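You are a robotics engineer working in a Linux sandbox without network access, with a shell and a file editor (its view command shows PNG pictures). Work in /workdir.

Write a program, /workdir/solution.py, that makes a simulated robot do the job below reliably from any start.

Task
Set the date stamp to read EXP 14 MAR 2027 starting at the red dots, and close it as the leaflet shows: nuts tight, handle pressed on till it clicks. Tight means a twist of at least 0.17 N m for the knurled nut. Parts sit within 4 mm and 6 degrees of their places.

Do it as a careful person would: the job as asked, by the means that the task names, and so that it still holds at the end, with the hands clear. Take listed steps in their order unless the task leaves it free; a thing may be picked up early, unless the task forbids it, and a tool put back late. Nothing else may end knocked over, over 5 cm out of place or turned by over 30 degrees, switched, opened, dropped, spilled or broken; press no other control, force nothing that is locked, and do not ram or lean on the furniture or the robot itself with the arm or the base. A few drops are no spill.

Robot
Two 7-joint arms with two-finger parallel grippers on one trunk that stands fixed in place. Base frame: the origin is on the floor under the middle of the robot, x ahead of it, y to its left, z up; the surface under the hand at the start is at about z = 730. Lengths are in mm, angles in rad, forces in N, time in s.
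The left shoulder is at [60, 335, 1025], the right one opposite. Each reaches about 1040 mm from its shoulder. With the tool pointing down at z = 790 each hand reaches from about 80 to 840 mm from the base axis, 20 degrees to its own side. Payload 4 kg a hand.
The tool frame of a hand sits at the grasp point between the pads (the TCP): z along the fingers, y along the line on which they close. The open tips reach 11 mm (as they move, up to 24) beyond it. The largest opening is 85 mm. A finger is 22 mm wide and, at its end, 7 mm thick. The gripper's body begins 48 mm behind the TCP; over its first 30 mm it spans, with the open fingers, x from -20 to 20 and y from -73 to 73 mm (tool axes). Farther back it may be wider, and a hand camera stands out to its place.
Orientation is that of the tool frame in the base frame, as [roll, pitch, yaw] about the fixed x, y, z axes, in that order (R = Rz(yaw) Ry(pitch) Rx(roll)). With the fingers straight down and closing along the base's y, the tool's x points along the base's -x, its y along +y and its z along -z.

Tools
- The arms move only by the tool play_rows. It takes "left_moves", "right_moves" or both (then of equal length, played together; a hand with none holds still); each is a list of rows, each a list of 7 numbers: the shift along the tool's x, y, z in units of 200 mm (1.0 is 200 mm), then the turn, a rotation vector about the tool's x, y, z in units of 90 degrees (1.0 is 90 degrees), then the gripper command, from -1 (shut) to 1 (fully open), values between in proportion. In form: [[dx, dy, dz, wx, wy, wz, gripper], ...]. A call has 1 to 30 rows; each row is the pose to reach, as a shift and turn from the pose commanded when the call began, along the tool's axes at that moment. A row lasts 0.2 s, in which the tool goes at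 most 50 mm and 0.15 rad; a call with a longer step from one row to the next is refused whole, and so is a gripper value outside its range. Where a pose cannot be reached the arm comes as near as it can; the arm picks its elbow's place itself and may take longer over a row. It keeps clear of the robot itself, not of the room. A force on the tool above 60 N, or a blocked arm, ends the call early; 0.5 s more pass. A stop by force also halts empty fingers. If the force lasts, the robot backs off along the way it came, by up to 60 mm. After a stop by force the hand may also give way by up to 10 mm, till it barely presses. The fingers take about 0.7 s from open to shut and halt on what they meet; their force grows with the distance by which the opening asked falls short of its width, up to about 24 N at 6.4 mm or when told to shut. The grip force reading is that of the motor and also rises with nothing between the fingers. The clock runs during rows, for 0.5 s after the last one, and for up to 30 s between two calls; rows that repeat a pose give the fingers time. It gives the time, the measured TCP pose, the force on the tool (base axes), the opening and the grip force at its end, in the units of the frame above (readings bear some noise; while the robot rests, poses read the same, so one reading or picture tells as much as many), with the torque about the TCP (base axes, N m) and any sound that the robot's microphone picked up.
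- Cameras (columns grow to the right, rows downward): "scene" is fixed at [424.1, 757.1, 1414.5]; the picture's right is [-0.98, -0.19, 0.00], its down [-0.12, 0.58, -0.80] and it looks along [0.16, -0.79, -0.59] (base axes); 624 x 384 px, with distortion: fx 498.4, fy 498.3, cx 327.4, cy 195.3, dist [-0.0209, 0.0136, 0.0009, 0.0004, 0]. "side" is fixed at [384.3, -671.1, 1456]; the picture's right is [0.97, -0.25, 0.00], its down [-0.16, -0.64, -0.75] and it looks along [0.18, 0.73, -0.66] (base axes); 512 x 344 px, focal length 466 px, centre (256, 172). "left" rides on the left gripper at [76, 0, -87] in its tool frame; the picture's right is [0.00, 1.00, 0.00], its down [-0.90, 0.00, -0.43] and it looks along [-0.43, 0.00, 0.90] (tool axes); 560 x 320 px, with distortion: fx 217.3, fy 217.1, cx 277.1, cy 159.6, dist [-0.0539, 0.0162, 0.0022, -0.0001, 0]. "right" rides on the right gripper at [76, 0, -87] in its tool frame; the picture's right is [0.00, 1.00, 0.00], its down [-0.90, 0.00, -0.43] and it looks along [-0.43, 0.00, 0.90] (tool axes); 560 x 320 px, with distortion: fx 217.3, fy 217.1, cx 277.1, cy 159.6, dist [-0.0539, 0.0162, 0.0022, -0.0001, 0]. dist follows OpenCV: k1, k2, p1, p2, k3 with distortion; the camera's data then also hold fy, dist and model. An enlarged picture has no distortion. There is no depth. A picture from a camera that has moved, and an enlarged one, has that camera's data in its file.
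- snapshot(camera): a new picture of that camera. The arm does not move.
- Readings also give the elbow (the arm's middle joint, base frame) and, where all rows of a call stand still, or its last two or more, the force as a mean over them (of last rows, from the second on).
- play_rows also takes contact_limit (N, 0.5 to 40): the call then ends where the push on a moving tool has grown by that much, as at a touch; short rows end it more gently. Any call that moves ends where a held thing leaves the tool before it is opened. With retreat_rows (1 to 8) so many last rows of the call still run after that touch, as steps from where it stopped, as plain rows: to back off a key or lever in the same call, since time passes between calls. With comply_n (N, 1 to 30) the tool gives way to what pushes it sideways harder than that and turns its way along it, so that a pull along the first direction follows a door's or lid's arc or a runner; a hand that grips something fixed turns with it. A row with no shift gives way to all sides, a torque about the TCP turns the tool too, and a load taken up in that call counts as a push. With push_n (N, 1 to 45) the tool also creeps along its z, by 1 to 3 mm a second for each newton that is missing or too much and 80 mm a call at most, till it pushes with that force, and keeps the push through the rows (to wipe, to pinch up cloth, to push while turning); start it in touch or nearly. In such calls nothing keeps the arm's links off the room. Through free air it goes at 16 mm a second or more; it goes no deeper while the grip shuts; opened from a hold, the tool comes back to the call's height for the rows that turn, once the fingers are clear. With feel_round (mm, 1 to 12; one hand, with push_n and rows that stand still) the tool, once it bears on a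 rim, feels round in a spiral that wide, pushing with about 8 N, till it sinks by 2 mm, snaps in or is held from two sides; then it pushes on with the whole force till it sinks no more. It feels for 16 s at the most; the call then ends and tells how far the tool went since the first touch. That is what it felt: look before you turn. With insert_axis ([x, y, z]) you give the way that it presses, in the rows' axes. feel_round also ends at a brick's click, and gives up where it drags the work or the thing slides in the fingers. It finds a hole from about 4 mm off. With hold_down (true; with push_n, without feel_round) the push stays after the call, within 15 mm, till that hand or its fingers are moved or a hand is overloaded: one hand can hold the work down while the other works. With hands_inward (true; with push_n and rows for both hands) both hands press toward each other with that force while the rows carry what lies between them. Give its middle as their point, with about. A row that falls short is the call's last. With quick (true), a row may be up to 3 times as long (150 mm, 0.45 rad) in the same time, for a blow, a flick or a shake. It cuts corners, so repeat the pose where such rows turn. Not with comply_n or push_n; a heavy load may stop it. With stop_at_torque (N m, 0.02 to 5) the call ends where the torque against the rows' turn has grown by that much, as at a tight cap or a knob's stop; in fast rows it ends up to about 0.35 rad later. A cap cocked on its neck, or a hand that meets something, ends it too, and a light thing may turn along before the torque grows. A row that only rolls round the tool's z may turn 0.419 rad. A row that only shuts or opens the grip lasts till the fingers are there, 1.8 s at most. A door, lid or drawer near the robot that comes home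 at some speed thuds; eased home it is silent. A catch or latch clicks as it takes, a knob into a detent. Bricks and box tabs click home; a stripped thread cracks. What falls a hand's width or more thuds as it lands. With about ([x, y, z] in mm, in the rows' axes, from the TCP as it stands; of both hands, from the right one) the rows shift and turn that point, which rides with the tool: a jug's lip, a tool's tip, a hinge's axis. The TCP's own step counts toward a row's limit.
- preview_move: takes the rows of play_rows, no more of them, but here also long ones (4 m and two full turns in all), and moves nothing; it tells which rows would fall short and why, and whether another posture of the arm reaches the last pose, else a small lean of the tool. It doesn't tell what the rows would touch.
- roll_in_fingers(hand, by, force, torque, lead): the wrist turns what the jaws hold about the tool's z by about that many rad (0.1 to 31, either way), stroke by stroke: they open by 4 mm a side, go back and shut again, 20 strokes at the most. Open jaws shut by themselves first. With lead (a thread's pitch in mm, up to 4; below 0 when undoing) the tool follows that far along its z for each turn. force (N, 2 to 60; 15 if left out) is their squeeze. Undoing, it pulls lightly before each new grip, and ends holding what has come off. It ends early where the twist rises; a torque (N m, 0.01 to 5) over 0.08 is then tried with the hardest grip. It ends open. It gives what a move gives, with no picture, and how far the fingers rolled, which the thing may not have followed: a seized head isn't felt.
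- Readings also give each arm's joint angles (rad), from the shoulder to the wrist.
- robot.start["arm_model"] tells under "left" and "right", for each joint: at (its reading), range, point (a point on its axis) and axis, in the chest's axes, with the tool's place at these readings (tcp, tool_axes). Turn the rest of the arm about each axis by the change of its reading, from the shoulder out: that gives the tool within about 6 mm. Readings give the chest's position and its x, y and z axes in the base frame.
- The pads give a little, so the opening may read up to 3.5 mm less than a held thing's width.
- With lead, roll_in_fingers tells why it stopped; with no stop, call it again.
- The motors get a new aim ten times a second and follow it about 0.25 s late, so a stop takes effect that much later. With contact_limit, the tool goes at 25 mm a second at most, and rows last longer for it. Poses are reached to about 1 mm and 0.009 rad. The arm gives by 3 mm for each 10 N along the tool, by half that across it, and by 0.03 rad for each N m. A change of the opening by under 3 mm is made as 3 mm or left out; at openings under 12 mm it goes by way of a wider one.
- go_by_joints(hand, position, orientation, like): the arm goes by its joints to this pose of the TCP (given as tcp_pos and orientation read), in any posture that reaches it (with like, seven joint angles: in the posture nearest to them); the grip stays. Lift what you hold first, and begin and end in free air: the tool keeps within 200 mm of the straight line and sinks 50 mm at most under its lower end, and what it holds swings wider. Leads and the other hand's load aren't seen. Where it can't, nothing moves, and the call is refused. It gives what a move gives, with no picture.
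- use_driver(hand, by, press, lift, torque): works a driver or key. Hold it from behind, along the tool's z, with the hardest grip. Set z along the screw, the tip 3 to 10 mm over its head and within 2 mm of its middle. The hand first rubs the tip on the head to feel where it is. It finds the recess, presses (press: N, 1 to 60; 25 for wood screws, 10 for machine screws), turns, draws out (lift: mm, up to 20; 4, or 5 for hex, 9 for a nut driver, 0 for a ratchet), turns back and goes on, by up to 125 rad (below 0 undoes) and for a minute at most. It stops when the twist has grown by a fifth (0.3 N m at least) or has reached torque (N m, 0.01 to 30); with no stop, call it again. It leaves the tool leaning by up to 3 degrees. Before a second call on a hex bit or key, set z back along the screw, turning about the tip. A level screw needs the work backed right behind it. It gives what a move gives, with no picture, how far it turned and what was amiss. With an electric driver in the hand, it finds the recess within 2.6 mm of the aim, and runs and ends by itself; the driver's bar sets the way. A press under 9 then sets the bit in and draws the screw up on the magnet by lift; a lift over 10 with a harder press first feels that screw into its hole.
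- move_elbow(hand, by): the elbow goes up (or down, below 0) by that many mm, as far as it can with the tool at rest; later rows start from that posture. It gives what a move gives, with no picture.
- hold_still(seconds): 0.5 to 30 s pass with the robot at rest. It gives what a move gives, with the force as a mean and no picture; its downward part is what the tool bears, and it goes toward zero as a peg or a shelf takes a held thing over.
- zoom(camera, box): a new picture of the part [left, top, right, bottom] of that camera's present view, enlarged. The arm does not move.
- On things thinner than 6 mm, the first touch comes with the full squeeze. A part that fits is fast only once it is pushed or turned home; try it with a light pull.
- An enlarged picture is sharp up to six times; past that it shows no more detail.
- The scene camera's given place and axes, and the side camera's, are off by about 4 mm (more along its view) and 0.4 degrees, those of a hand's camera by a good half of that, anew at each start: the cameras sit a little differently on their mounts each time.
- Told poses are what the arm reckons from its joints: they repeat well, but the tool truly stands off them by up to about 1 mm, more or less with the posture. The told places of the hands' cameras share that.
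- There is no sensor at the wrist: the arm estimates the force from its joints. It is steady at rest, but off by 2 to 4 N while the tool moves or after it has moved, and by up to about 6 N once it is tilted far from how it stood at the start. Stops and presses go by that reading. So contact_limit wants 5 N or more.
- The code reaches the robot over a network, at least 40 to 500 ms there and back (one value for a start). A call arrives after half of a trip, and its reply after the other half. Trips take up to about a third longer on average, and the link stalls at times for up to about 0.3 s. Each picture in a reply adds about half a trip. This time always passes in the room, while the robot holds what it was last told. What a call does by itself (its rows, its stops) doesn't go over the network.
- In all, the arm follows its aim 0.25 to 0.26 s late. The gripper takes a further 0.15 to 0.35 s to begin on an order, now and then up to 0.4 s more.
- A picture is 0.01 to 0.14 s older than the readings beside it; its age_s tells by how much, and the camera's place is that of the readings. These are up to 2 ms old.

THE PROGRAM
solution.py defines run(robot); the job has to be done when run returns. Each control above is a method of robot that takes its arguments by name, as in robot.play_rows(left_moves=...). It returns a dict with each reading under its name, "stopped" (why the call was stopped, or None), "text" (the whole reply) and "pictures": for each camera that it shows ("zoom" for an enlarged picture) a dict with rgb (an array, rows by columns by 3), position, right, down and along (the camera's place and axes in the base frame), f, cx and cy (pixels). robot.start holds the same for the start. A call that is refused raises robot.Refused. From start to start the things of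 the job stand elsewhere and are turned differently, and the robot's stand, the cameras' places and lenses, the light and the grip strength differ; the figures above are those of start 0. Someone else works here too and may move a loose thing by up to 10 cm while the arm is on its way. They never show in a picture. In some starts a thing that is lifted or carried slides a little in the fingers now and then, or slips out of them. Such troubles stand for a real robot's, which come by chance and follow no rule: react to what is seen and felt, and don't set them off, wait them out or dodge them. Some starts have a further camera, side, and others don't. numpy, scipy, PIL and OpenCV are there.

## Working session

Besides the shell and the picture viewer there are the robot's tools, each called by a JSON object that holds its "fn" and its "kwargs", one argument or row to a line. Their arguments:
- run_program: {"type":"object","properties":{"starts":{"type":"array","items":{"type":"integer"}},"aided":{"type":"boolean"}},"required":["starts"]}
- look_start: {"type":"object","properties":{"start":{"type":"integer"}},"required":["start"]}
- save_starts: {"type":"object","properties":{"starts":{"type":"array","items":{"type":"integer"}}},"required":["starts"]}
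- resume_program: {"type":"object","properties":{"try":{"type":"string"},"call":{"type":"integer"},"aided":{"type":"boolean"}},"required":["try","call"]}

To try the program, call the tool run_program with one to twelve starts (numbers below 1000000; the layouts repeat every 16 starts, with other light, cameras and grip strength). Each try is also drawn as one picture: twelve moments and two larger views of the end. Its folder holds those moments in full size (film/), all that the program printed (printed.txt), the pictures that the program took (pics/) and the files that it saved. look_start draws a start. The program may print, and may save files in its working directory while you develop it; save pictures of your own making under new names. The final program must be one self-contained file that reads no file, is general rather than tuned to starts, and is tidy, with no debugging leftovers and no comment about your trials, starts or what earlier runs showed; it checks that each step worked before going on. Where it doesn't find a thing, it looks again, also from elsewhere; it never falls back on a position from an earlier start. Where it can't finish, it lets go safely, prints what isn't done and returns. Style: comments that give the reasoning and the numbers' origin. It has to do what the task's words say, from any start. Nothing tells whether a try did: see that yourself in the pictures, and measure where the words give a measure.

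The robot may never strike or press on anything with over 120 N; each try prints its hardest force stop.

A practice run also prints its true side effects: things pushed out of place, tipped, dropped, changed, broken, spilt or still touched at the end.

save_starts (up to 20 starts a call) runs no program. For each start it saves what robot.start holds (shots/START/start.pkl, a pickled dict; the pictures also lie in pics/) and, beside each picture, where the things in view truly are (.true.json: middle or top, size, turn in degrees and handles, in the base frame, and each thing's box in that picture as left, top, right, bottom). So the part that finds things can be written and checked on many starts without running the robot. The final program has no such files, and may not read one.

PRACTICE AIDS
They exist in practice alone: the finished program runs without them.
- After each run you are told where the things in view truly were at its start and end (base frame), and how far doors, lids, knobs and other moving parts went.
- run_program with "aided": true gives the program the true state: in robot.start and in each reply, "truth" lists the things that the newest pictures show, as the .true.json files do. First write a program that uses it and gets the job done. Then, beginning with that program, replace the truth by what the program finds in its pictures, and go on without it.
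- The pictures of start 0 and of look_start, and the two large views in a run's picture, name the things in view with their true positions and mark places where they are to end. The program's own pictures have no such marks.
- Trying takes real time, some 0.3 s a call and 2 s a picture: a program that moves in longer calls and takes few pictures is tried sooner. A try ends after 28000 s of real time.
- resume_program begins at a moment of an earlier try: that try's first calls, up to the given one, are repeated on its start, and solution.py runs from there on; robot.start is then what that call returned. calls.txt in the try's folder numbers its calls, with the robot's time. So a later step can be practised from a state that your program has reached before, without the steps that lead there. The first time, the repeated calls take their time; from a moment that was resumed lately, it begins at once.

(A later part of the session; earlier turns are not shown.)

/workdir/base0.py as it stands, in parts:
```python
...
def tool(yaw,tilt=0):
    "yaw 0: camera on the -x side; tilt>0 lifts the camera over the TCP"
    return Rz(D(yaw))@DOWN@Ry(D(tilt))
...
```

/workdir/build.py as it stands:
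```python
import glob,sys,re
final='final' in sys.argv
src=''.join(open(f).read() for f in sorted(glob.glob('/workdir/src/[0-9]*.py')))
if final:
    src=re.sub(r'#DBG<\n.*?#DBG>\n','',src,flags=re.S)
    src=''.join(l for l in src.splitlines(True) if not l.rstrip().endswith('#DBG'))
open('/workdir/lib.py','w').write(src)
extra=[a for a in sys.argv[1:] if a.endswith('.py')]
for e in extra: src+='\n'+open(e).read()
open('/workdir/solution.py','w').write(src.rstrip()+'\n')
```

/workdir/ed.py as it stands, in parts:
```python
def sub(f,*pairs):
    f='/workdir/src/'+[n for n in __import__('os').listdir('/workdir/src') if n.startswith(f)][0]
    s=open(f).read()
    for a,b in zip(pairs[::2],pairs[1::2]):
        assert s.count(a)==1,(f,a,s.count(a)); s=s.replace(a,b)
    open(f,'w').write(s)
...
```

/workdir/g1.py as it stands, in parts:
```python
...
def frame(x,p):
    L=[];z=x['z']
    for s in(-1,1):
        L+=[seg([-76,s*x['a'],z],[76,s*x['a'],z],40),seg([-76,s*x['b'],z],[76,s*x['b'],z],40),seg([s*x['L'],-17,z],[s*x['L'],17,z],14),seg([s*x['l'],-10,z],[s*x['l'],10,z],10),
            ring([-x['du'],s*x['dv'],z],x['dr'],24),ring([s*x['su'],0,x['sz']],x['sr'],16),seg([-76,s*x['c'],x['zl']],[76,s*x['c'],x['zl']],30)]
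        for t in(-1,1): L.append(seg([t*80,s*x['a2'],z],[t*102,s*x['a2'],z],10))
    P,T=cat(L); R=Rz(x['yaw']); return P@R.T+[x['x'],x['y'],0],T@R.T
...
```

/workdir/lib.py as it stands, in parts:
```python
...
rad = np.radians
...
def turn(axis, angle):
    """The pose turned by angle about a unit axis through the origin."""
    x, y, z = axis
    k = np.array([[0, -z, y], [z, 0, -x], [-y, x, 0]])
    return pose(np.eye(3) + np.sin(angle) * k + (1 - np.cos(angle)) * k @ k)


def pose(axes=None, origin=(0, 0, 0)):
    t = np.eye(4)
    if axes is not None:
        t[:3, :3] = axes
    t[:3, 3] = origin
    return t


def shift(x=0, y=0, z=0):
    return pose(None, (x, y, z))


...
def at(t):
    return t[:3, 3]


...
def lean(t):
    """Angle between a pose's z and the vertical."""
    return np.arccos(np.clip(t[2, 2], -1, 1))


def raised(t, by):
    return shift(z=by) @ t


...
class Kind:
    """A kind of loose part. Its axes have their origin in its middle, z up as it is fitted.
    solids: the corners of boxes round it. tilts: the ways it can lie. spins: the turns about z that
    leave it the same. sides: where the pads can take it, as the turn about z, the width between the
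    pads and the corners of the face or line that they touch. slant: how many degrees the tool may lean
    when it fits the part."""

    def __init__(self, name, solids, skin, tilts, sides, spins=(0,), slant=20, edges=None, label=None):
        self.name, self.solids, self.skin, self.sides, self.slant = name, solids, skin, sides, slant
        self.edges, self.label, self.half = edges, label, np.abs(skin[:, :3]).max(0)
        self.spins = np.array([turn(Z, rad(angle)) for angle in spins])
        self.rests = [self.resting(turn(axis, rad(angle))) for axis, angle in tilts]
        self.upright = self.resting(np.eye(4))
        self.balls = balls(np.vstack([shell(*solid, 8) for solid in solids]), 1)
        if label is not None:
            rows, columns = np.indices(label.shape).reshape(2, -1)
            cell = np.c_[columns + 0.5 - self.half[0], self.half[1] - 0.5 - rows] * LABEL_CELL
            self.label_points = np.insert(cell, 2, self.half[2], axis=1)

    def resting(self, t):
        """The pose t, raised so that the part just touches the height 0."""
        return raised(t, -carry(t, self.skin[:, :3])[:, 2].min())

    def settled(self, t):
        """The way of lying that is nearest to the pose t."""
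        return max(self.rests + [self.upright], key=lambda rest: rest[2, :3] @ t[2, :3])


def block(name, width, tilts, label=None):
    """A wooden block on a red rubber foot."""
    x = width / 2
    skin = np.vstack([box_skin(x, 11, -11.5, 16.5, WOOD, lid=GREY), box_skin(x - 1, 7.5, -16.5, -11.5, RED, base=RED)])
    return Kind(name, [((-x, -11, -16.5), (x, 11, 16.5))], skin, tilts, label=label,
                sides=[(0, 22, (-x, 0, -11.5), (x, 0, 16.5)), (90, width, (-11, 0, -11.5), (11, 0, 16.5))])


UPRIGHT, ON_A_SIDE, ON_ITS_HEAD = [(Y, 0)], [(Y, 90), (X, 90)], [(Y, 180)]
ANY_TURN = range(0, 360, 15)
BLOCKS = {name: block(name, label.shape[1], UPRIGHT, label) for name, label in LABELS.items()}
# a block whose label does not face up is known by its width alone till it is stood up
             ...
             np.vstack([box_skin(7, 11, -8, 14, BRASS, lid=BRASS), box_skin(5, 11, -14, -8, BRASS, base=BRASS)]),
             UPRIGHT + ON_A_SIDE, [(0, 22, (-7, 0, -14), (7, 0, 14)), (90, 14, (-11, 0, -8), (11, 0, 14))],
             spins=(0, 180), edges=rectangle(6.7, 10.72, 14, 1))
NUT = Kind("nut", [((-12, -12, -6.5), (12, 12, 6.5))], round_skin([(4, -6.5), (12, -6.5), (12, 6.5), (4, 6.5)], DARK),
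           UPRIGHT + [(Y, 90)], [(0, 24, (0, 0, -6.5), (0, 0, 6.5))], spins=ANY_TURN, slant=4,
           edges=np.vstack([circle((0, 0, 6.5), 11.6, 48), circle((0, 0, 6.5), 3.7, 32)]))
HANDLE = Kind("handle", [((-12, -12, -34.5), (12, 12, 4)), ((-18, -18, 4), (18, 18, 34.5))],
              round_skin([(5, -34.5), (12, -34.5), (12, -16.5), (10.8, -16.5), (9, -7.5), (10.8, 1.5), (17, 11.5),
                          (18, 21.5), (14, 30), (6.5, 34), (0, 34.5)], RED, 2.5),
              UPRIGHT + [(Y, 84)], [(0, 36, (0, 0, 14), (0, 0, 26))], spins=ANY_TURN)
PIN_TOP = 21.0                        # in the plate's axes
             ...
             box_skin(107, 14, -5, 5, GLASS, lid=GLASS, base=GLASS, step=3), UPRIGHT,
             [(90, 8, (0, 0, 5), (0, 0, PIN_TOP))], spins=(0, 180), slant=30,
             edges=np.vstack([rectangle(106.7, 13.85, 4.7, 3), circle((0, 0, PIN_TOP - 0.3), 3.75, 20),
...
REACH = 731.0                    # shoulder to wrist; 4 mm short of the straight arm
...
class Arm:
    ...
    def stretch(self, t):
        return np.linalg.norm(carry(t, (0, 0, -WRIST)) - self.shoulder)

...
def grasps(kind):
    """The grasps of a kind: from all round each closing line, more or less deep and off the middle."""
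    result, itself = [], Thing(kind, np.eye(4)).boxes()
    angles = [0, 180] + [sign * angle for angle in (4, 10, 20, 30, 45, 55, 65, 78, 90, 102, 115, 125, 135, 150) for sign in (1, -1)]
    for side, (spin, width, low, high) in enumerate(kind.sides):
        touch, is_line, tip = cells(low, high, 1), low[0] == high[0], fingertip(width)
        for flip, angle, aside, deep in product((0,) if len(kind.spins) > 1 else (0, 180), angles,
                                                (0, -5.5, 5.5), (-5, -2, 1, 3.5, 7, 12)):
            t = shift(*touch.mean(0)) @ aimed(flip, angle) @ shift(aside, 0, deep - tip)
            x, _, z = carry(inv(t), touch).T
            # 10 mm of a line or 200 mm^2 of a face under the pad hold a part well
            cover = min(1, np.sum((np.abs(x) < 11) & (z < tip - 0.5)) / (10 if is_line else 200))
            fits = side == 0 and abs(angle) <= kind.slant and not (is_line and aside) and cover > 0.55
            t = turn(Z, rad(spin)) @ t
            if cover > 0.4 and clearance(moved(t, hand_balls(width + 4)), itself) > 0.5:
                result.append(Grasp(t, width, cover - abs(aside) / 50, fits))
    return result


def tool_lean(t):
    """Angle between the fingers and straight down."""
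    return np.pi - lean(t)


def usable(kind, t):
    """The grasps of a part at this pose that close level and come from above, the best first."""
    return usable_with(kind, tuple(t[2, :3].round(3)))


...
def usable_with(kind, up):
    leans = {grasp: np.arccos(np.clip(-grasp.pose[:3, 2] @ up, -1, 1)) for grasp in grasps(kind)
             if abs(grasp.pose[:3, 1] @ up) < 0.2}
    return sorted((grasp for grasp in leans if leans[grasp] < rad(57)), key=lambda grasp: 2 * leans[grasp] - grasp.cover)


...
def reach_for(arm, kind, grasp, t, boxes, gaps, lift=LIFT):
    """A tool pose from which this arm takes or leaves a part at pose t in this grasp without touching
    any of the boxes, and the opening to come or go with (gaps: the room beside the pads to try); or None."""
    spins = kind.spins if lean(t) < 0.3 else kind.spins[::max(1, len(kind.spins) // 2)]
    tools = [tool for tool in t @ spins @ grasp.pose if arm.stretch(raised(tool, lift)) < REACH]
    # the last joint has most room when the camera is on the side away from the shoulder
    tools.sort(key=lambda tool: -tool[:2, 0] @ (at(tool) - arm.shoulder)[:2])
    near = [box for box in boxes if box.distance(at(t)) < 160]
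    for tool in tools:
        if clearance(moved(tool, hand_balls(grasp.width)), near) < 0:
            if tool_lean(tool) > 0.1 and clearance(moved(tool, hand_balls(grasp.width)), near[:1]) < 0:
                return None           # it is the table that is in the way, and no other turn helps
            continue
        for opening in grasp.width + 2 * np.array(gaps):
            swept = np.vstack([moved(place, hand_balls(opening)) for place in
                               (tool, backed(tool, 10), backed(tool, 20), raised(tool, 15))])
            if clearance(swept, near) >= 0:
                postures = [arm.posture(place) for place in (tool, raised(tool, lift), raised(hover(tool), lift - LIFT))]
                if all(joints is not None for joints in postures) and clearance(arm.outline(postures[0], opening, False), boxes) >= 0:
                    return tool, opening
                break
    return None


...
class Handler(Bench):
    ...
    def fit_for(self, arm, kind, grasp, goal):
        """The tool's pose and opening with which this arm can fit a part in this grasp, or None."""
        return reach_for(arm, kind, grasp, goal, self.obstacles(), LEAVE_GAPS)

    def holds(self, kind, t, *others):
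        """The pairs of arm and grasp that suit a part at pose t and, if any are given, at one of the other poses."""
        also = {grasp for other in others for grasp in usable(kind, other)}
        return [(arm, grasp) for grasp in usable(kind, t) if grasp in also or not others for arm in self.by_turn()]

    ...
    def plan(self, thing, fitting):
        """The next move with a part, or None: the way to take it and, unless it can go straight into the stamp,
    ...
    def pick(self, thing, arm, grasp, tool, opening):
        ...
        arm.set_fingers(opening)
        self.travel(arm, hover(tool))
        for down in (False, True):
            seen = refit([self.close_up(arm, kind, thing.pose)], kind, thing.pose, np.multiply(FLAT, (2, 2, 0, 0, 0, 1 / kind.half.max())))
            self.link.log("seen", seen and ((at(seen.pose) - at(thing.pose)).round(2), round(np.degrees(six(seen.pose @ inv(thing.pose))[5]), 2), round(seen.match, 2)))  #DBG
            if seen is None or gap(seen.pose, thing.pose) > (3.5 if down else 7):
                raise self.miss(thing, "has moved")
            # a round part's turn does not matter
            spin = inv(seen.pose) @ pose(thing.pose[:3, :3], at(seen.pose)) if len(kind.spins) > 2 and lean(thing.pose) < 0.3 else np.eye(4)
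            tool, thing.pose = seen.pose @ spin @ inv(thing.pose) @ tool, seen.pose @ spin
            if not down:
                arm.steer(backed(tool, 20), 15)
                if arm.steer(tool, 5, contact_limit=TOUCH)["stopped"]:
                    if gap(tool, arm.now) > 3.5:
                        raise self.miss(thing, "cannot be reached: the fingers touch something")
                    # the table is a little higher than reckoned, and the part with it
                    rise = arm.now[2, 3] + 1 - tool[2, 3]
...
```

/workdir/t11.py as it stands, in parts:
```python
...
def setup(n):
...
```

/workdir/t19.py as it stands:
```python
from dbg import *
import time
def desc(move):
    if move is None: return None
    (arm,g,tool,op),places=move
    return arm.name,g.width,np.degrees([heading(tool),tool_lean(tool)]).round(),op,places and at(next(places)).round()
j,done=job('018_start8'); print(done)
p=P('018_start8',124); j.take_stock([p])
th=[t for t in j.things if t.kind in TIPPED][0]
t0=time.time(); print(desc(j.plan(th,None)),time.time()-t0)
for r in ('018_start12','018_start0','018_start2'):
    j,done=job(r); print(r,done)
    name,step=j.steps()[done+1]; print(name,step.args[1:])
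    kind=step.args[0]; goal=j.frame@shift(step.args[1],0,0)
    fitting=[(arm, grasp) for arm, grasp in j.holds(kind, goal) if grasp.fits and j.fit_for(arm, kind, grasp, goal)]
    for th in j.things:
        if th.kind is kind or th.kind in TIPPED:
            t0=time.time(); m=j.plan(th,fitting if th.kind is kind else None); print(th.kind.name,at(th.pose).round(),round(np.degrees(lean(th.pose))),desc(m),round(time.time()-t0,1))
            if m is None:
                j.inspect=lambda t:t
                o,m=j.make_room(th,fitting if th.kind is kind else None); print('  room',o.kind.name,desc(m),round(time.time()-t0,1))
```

```bash
cd /workdir && cat ed.py && python3 - <<'E'
from ed import *
sub('20','''UPRIGHT + [(Y, 84)], [(0, 36, (0, 0, 14), (0, 0, 26))], spins=ANY_TURN)''',
 '''UPRIGHT + [(Y, 84)], [(spin, 36, (0, 0, 14), (0, 0, 26)) for spin in (0, 12, -12, 22, -22)],
              spins=ANY_TURN)''')
sub('60','''    """The grasps of a part at this pose that close level and come from above, the best first."""''',
'''    """The grasps of a part at this pose that come from above and close level, the best first.
    Far out, a round part that lies crosswise can only be reached with one pad lower than the other."""''')
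sub('60','''             if abs(grasp.pose[:3, 1] @ up) < 0.2}
    return sorted((grasp for grasp in leans if leans[grasp] < rad(57)), key=lambda grasp: 2 * leans[grasp] - grasp.cover)''',
'''             if abs(grasp.pose[:3, 1] @ up) < (0.4 if kind.round else 0.2)}
    return sorted((grasp for grasp in leans if leans[grasp] < rad(57)),
                  key=lambda grasp: 2 * leans[grasp] + 6 * abs(grasp.pose[:3, 1] @ up) - grasp.cover)''')
sub('20','''        self.spins = np.array([turn(Z, rad(angle)) for angle in spins])
''','''        self.spins, self.round = np.array([turn(Z, rad(angle)) for angle in spins]), len(spins) > 2
''')
sub('80','if len(kind.spins) > 2 and lean(thing.pose) < 0.3 else','if kind.round and lean(thing.pose) < 0.3 else')
E
python3 build.py && python3 t19.py
cat > t21.py <<'E'
# handle reach for all headings at the layouts' places
from t11 import *
for n in map(int,sys.argv[1:]):
    j=setup(n); th=[t for t in j.things if t.kind is HANDLE]
    if not th: print(n,'no handle'); continue
    th=th[0]; j.things=[th]; p=at(th.pose).copy(); out=[]
    goal=j.frame@shift(0,0,61)
    fitting=[(a,g) for a,g in j.holds(HANDLE,goal) if g.fits and j.fit_for(a,HANDLE,g,goal)]
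    t0=time.time()
    for yaw in range(0,360,30):
        th.pose=shift(*p[:2],742)@turn(Z,rad(yaw))@HANDLE.rests[1]
        m=j.plan(th,fitting)
        if m is None: out.append('--'); continue
        (a,g,tool,op),pl=m; t=next(pl)
        out.append(f"{np.degrees(tool_lean(tool)):.0f}/{np.degrees(np.arcsin(abs(tool[2,1]))):.0f}{'u' if lean(t)<.2 else 'L'}")
    print(n,p[:2].round(),*out,round(time.time()-t0),'s',flush=True)
E
for k in "0 1 2 3" "4 5 6 7" "8 9 10 11" "12 13 14 15"; do OMP_NUM_THREADS=1 python3 t21.py $k & done; wait; nproc
```

```text
def sub(f,*pairs):
    f='/workdir/src/'+[n for n in __import__('os').listdir('/workdir/src') if n.startswith(f)][0]
    s=open(f).read()
    for a,b in zip(pairs[::2],pairs[1::2]):
        assert s.count(a)==1,(f,a,s.count(a)); s=s.replace(a,b)
    open(f,'w').write(s)
def cut(f,a,b,new):
    """replace from the start of a up to the start of b (None = end)"""
    f='/workdir/src/'+[n for n in __import__('os').listdir('/workdir/src') if n.startswith(f)][0]
    s=open(f).read(); assert s.count(a)==1,(f,a,s.count(a)); i=s.index(a); j=len(s) if b is None else s.index(b,i+1)
    open(f,'w').write(s[:i]+new+s[j:])
2
('right', 22, array([89., 45.]), np.float64(38.0), array([535., -65., 760.])) 0.3358192443847656
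018_start12 6
the block 2 (np.float64(41.5),)
2 [884.  68. 759.] 0 None 0.5
  room 2 None 1.7
018_start0 5
the block 0 (np.float64(27.5),)
0 [495. 251. 747.] 0 None 0.7
  room 0 None 2.0
0 [498. 249. 759.] 0 None 0.7
  room 0 ('left', 14, array([-54.,   0.]), np.float64(30.0), array([556., -14., 759.])) 1.6
018_start2 6
the block 2 (np.float64(41.5),)
2 [724. 313. 760.] 0 ('left', 22, array([91.,  0.]), np.float64(38.0), array([555., -15., 760.])) 0.1
tipped block [719. 339. 742.] 90 None 0.3
  room 2 ('left', 22, array([91.,  0.]), np.float64(38.0), array([555., -15., 760.])) 0.7
2 [724. 313. 760.] 0 ('left', 22, array([91.,  0.]), np.float64(38.0), array([555., -15., 760.])) 0.1
0 [ 757. -116.] 6/0L 6/0L 6/0L 18/0L 29/0u 29/0u 6/0L 29/0u 29/0u 29/0u 18/0L 6/0L 2 s
8 [ 757. -255.] 6/0L 6/0L 6/0L 6/0L 29/0u 29/0u 29/0u 29/0u 29/0u 29/0u 6/0L 6/0L 2 s
4 [739. 101.] 6/0L 6/0L 6/0L 29/0u 29/0u 29/0u 29/0u 29/0u 29/0u 29/0u 6/0L 6/0L 2 s
12 [853.  24.] 31/0L 41/0L 41/0L -- 29/0u 29/0u 29/0u 29/0u 39/0u -- 41/0L 31/0L 2 s
1 [ 703. -163.] 6/0L 6/0L 6/0L 29/0u 29/0u 29/0u 29/0u 29/0u 29/0u 29/0u 6/0L 6/0L 2 s
13 [ 738. -299.] 6/0L 6/0L 6/0L 29/0u 29/0u 29/0u 29/0u 29/0u 29/0u 29/0u 6/0L 6/0L 2 s
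5 [ 711. -234.] 6/0L 6/0L 6/0L 29/0u 29/0u 29/0u 29/0u 29/0u 29/0u 29/0u 6/0L 6/0L 2 s
9 [ 779. -140.] 18/0L 18/0L 18/0L 31/0L 29/0u 29/0u 29/0u 29/0u 29/0u 29/0u 31/0L 18/0L 2 s
14 [ 724. -161.] 6/0L 6/0L 6/0L 39/0u 29/0u 29/0u 29/0u 29/0u 29/0u 29/0u 6/0L 6/0L 2 s
2 [ 714. -143.] 6/0L 6/0L 6/0L 29/0u 29/0u 6/0L 29/0u 29/0u 29/0u 29/0u 6/0L 6/0L 2 s
10 [ 739. -137.] 6/0L 6/0L 6/0L 6/0L 29/0u 29/0u 29/0u 29/0u 29/0u 29/0u 6/0L 6/0L 2 s
6 [ 706. -172.] 6/0L 6/0L 6/0L 29/0u 29/0u 29/0u 29/0u 29/0u 29/0u 29/0u 6/0L 6/0L 2 s
7 [ 751. -260.] 6/0L 6/0L 6/0L 6/0L 29/0u 29/0u 29/0u 29/0u 29/0u 29/0u 6/0L 6/0L 2 s
11 [793. 113.] 18/0L 18/0L 31/0L -- 29/0u 29/0u 29/0u 29/0u 29/0u -- 18/0L 18/0L 2 s
3 [755. 144.] 6/0L 6/0L 6/0L 6/0L 6/0L 6/0L 29/0u 29/0u 29/0u 54/0u 6/0L 6/0L 2 s
15 [ 739. -115.] 6/0L 6/0L 6/0L 6/0L 6/0L 6/0L 6/0L 29/0u 29/0u 29/0u 6/0L 6/0L 2 s
2
```

```bash
cd /workdir && python3 - <<'E'
from ed import *
sub('20','''UPRIGHT + [(Y, 84)], [(spin, 36, (0, 0, 14), (0, 0, 26)) for spin in (0, 12, -12, 22, -22)],
              spins=ANY_TURN)''',
'''UPRIGHT + [(Y, 84)],
              # end to end is the only hold on a handle that lies crosswise far out
              [(ALONG_Y, 36, (0, 0, 14), (0, 0, 26)),
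               *((turn(X, rad(angle)), 69, (-5, 0, -5), (5, 0, 5)) for angle in (90, -90))], spins=ANY_TURN)''',
'''sides: where the pads can take it, as the turn about z, the width between the
    pads and the corners of the face or line that they touch.''','''sides: where the pads can take it, as the turn that brings y onto the closing
    line, the width between the pads and the corners of the face or line that they touch.''',
'sides=[(0, 22, (-x, 0, -11.5), (x, 0, 16.5)), (90, width,','sides=[(ALONG_Y, 22, (-x, 0, -11.5), (x, 0, 16.5)), (ALONG_X, width,',
'[(0, 22, (-7, 0, -14), (7, 0, 14)), (90, 14,','[(ALONG_Y, 22, (-7, 0, -14), (7, 0, 14)), (ALONG_X, 14,',
'[(0, 24, (0, 0, -6.5)','[(ALONG_Y, 24, (0, 0, -6.5)','[(90, 8, (0, 0, 5)','[(ALONG_X, 8, (0, 0, 5)',
'ANY_TURN = range(0, 360, 15)\n','ALONG_Y, ALONG_X = np.eye(4), turn(Z, np.pi / 2)\nANY_TURN = range(0, 360, 15)\n')
sub('60','''    """The grasps of a part at this pose that come from above and close level, the best first.
    Far out, a round part that lies crosswise can only be reached with one pad lower than the other."""''',
'''    """The grasps of a part at this pose that close level and come from above, the best first."""''',
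'''(0.4 if kind.round else 0.2)}
    return sorted((grasp for grasp in leans if leans[grasp] < rad(57)),
                  key=lambda grasp: 2 * leans[grasp] + 6 * abs(grasp.pose[:3, 1] @ up) - grasp.cover)''',
'''0.2}
    return sorted((grasp for grasp in leans if leans[grasp] < rad(57)), key=lambda grasp: 2 * leans[grasp] - grasp.cover)''',
'for side, (spin, width, low, high) in','for side, (closing, width, low, high) in',
't = turn(Z, rad(spin)) @ t','t = closing @ t',
'if arm.stretch(raised(tool, lift)) < REACH]','if tool[2, 2] < 0 and arm.stretch(raised(tool, lift)) < REACH]')
E
python3 build.py && python3 t19.py; for k in "11 3" "12 9"; do OMP_NUM_THREADS=1 python3 t21.py $k & done; wait
```

```text
2
('right', 22, array([89., 45.]), np.float64(38.0), array([535., -65., 760.])) 0.3047623634338379
018_start12 6
the block 2 (np.float64(41.5),)
2 [884.  68. 759.] 0 None 0.5
  room handle ('right', 69, array([ 3., 35.]), np.float64(85.0), array([ 466., -105.,  758.])) 1.4
018_start0 5
the block 0 (np.float64(27.5),)
0 [495. 251. 747.] 0 None 0.6
  room 0 None 2.1
0 [498. 249. 759.] 0 None 0.7
  room 0 ('left', 14, array([-54.,   0.]), np.float64(30.0), array([556., -14., 759.])) 1.6
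018_start2 6
the block 2 (np.float64(41.5),)
2 [724. 313. 760.] 0 ('left', 22, array([91.,  0.]), np.float64(38.0), array([555., -15., 760.])) 0.1
tipped block [719. 339. 742.] 90 None 0.3
  room 2 ('left', 22, array([91.,  0.]), np.float64(38.0), array([555., -15., 760.])) 0.7
2 [724. 313. 760.] 0 ('left', 22, array([91.,  0.]), np.float64(38.0), array([555., -15., 760.])) 0.1
11 [793. 113.] 18/0L 18/0L 13/6L 13/6L 29/0u 29/0u 29/0u 29/0u 29/0u 13/6L 18/0L 18/0L 1 s
12 [853.  24.] 31/0L 41/0L 41/0L 35/6L 29/0u 29/0u 29/0u 29/0u 39/0u 26/6L 41/0L 31/0L 1 s
3 [755. 144.] 6/0L 6/0L 6/0L 6/0L 6/0L 6/0L 29/0u 29/0u 29/0u 54/0u 6/0L 6/0L 1 s
9 [ 779. -140.] 18/0L 18/0L 18/0L 13/6L 29/0u 29/0u 29/0u 29/0u 29/0u 29/0u 13/6L 18/0L 1 s
```

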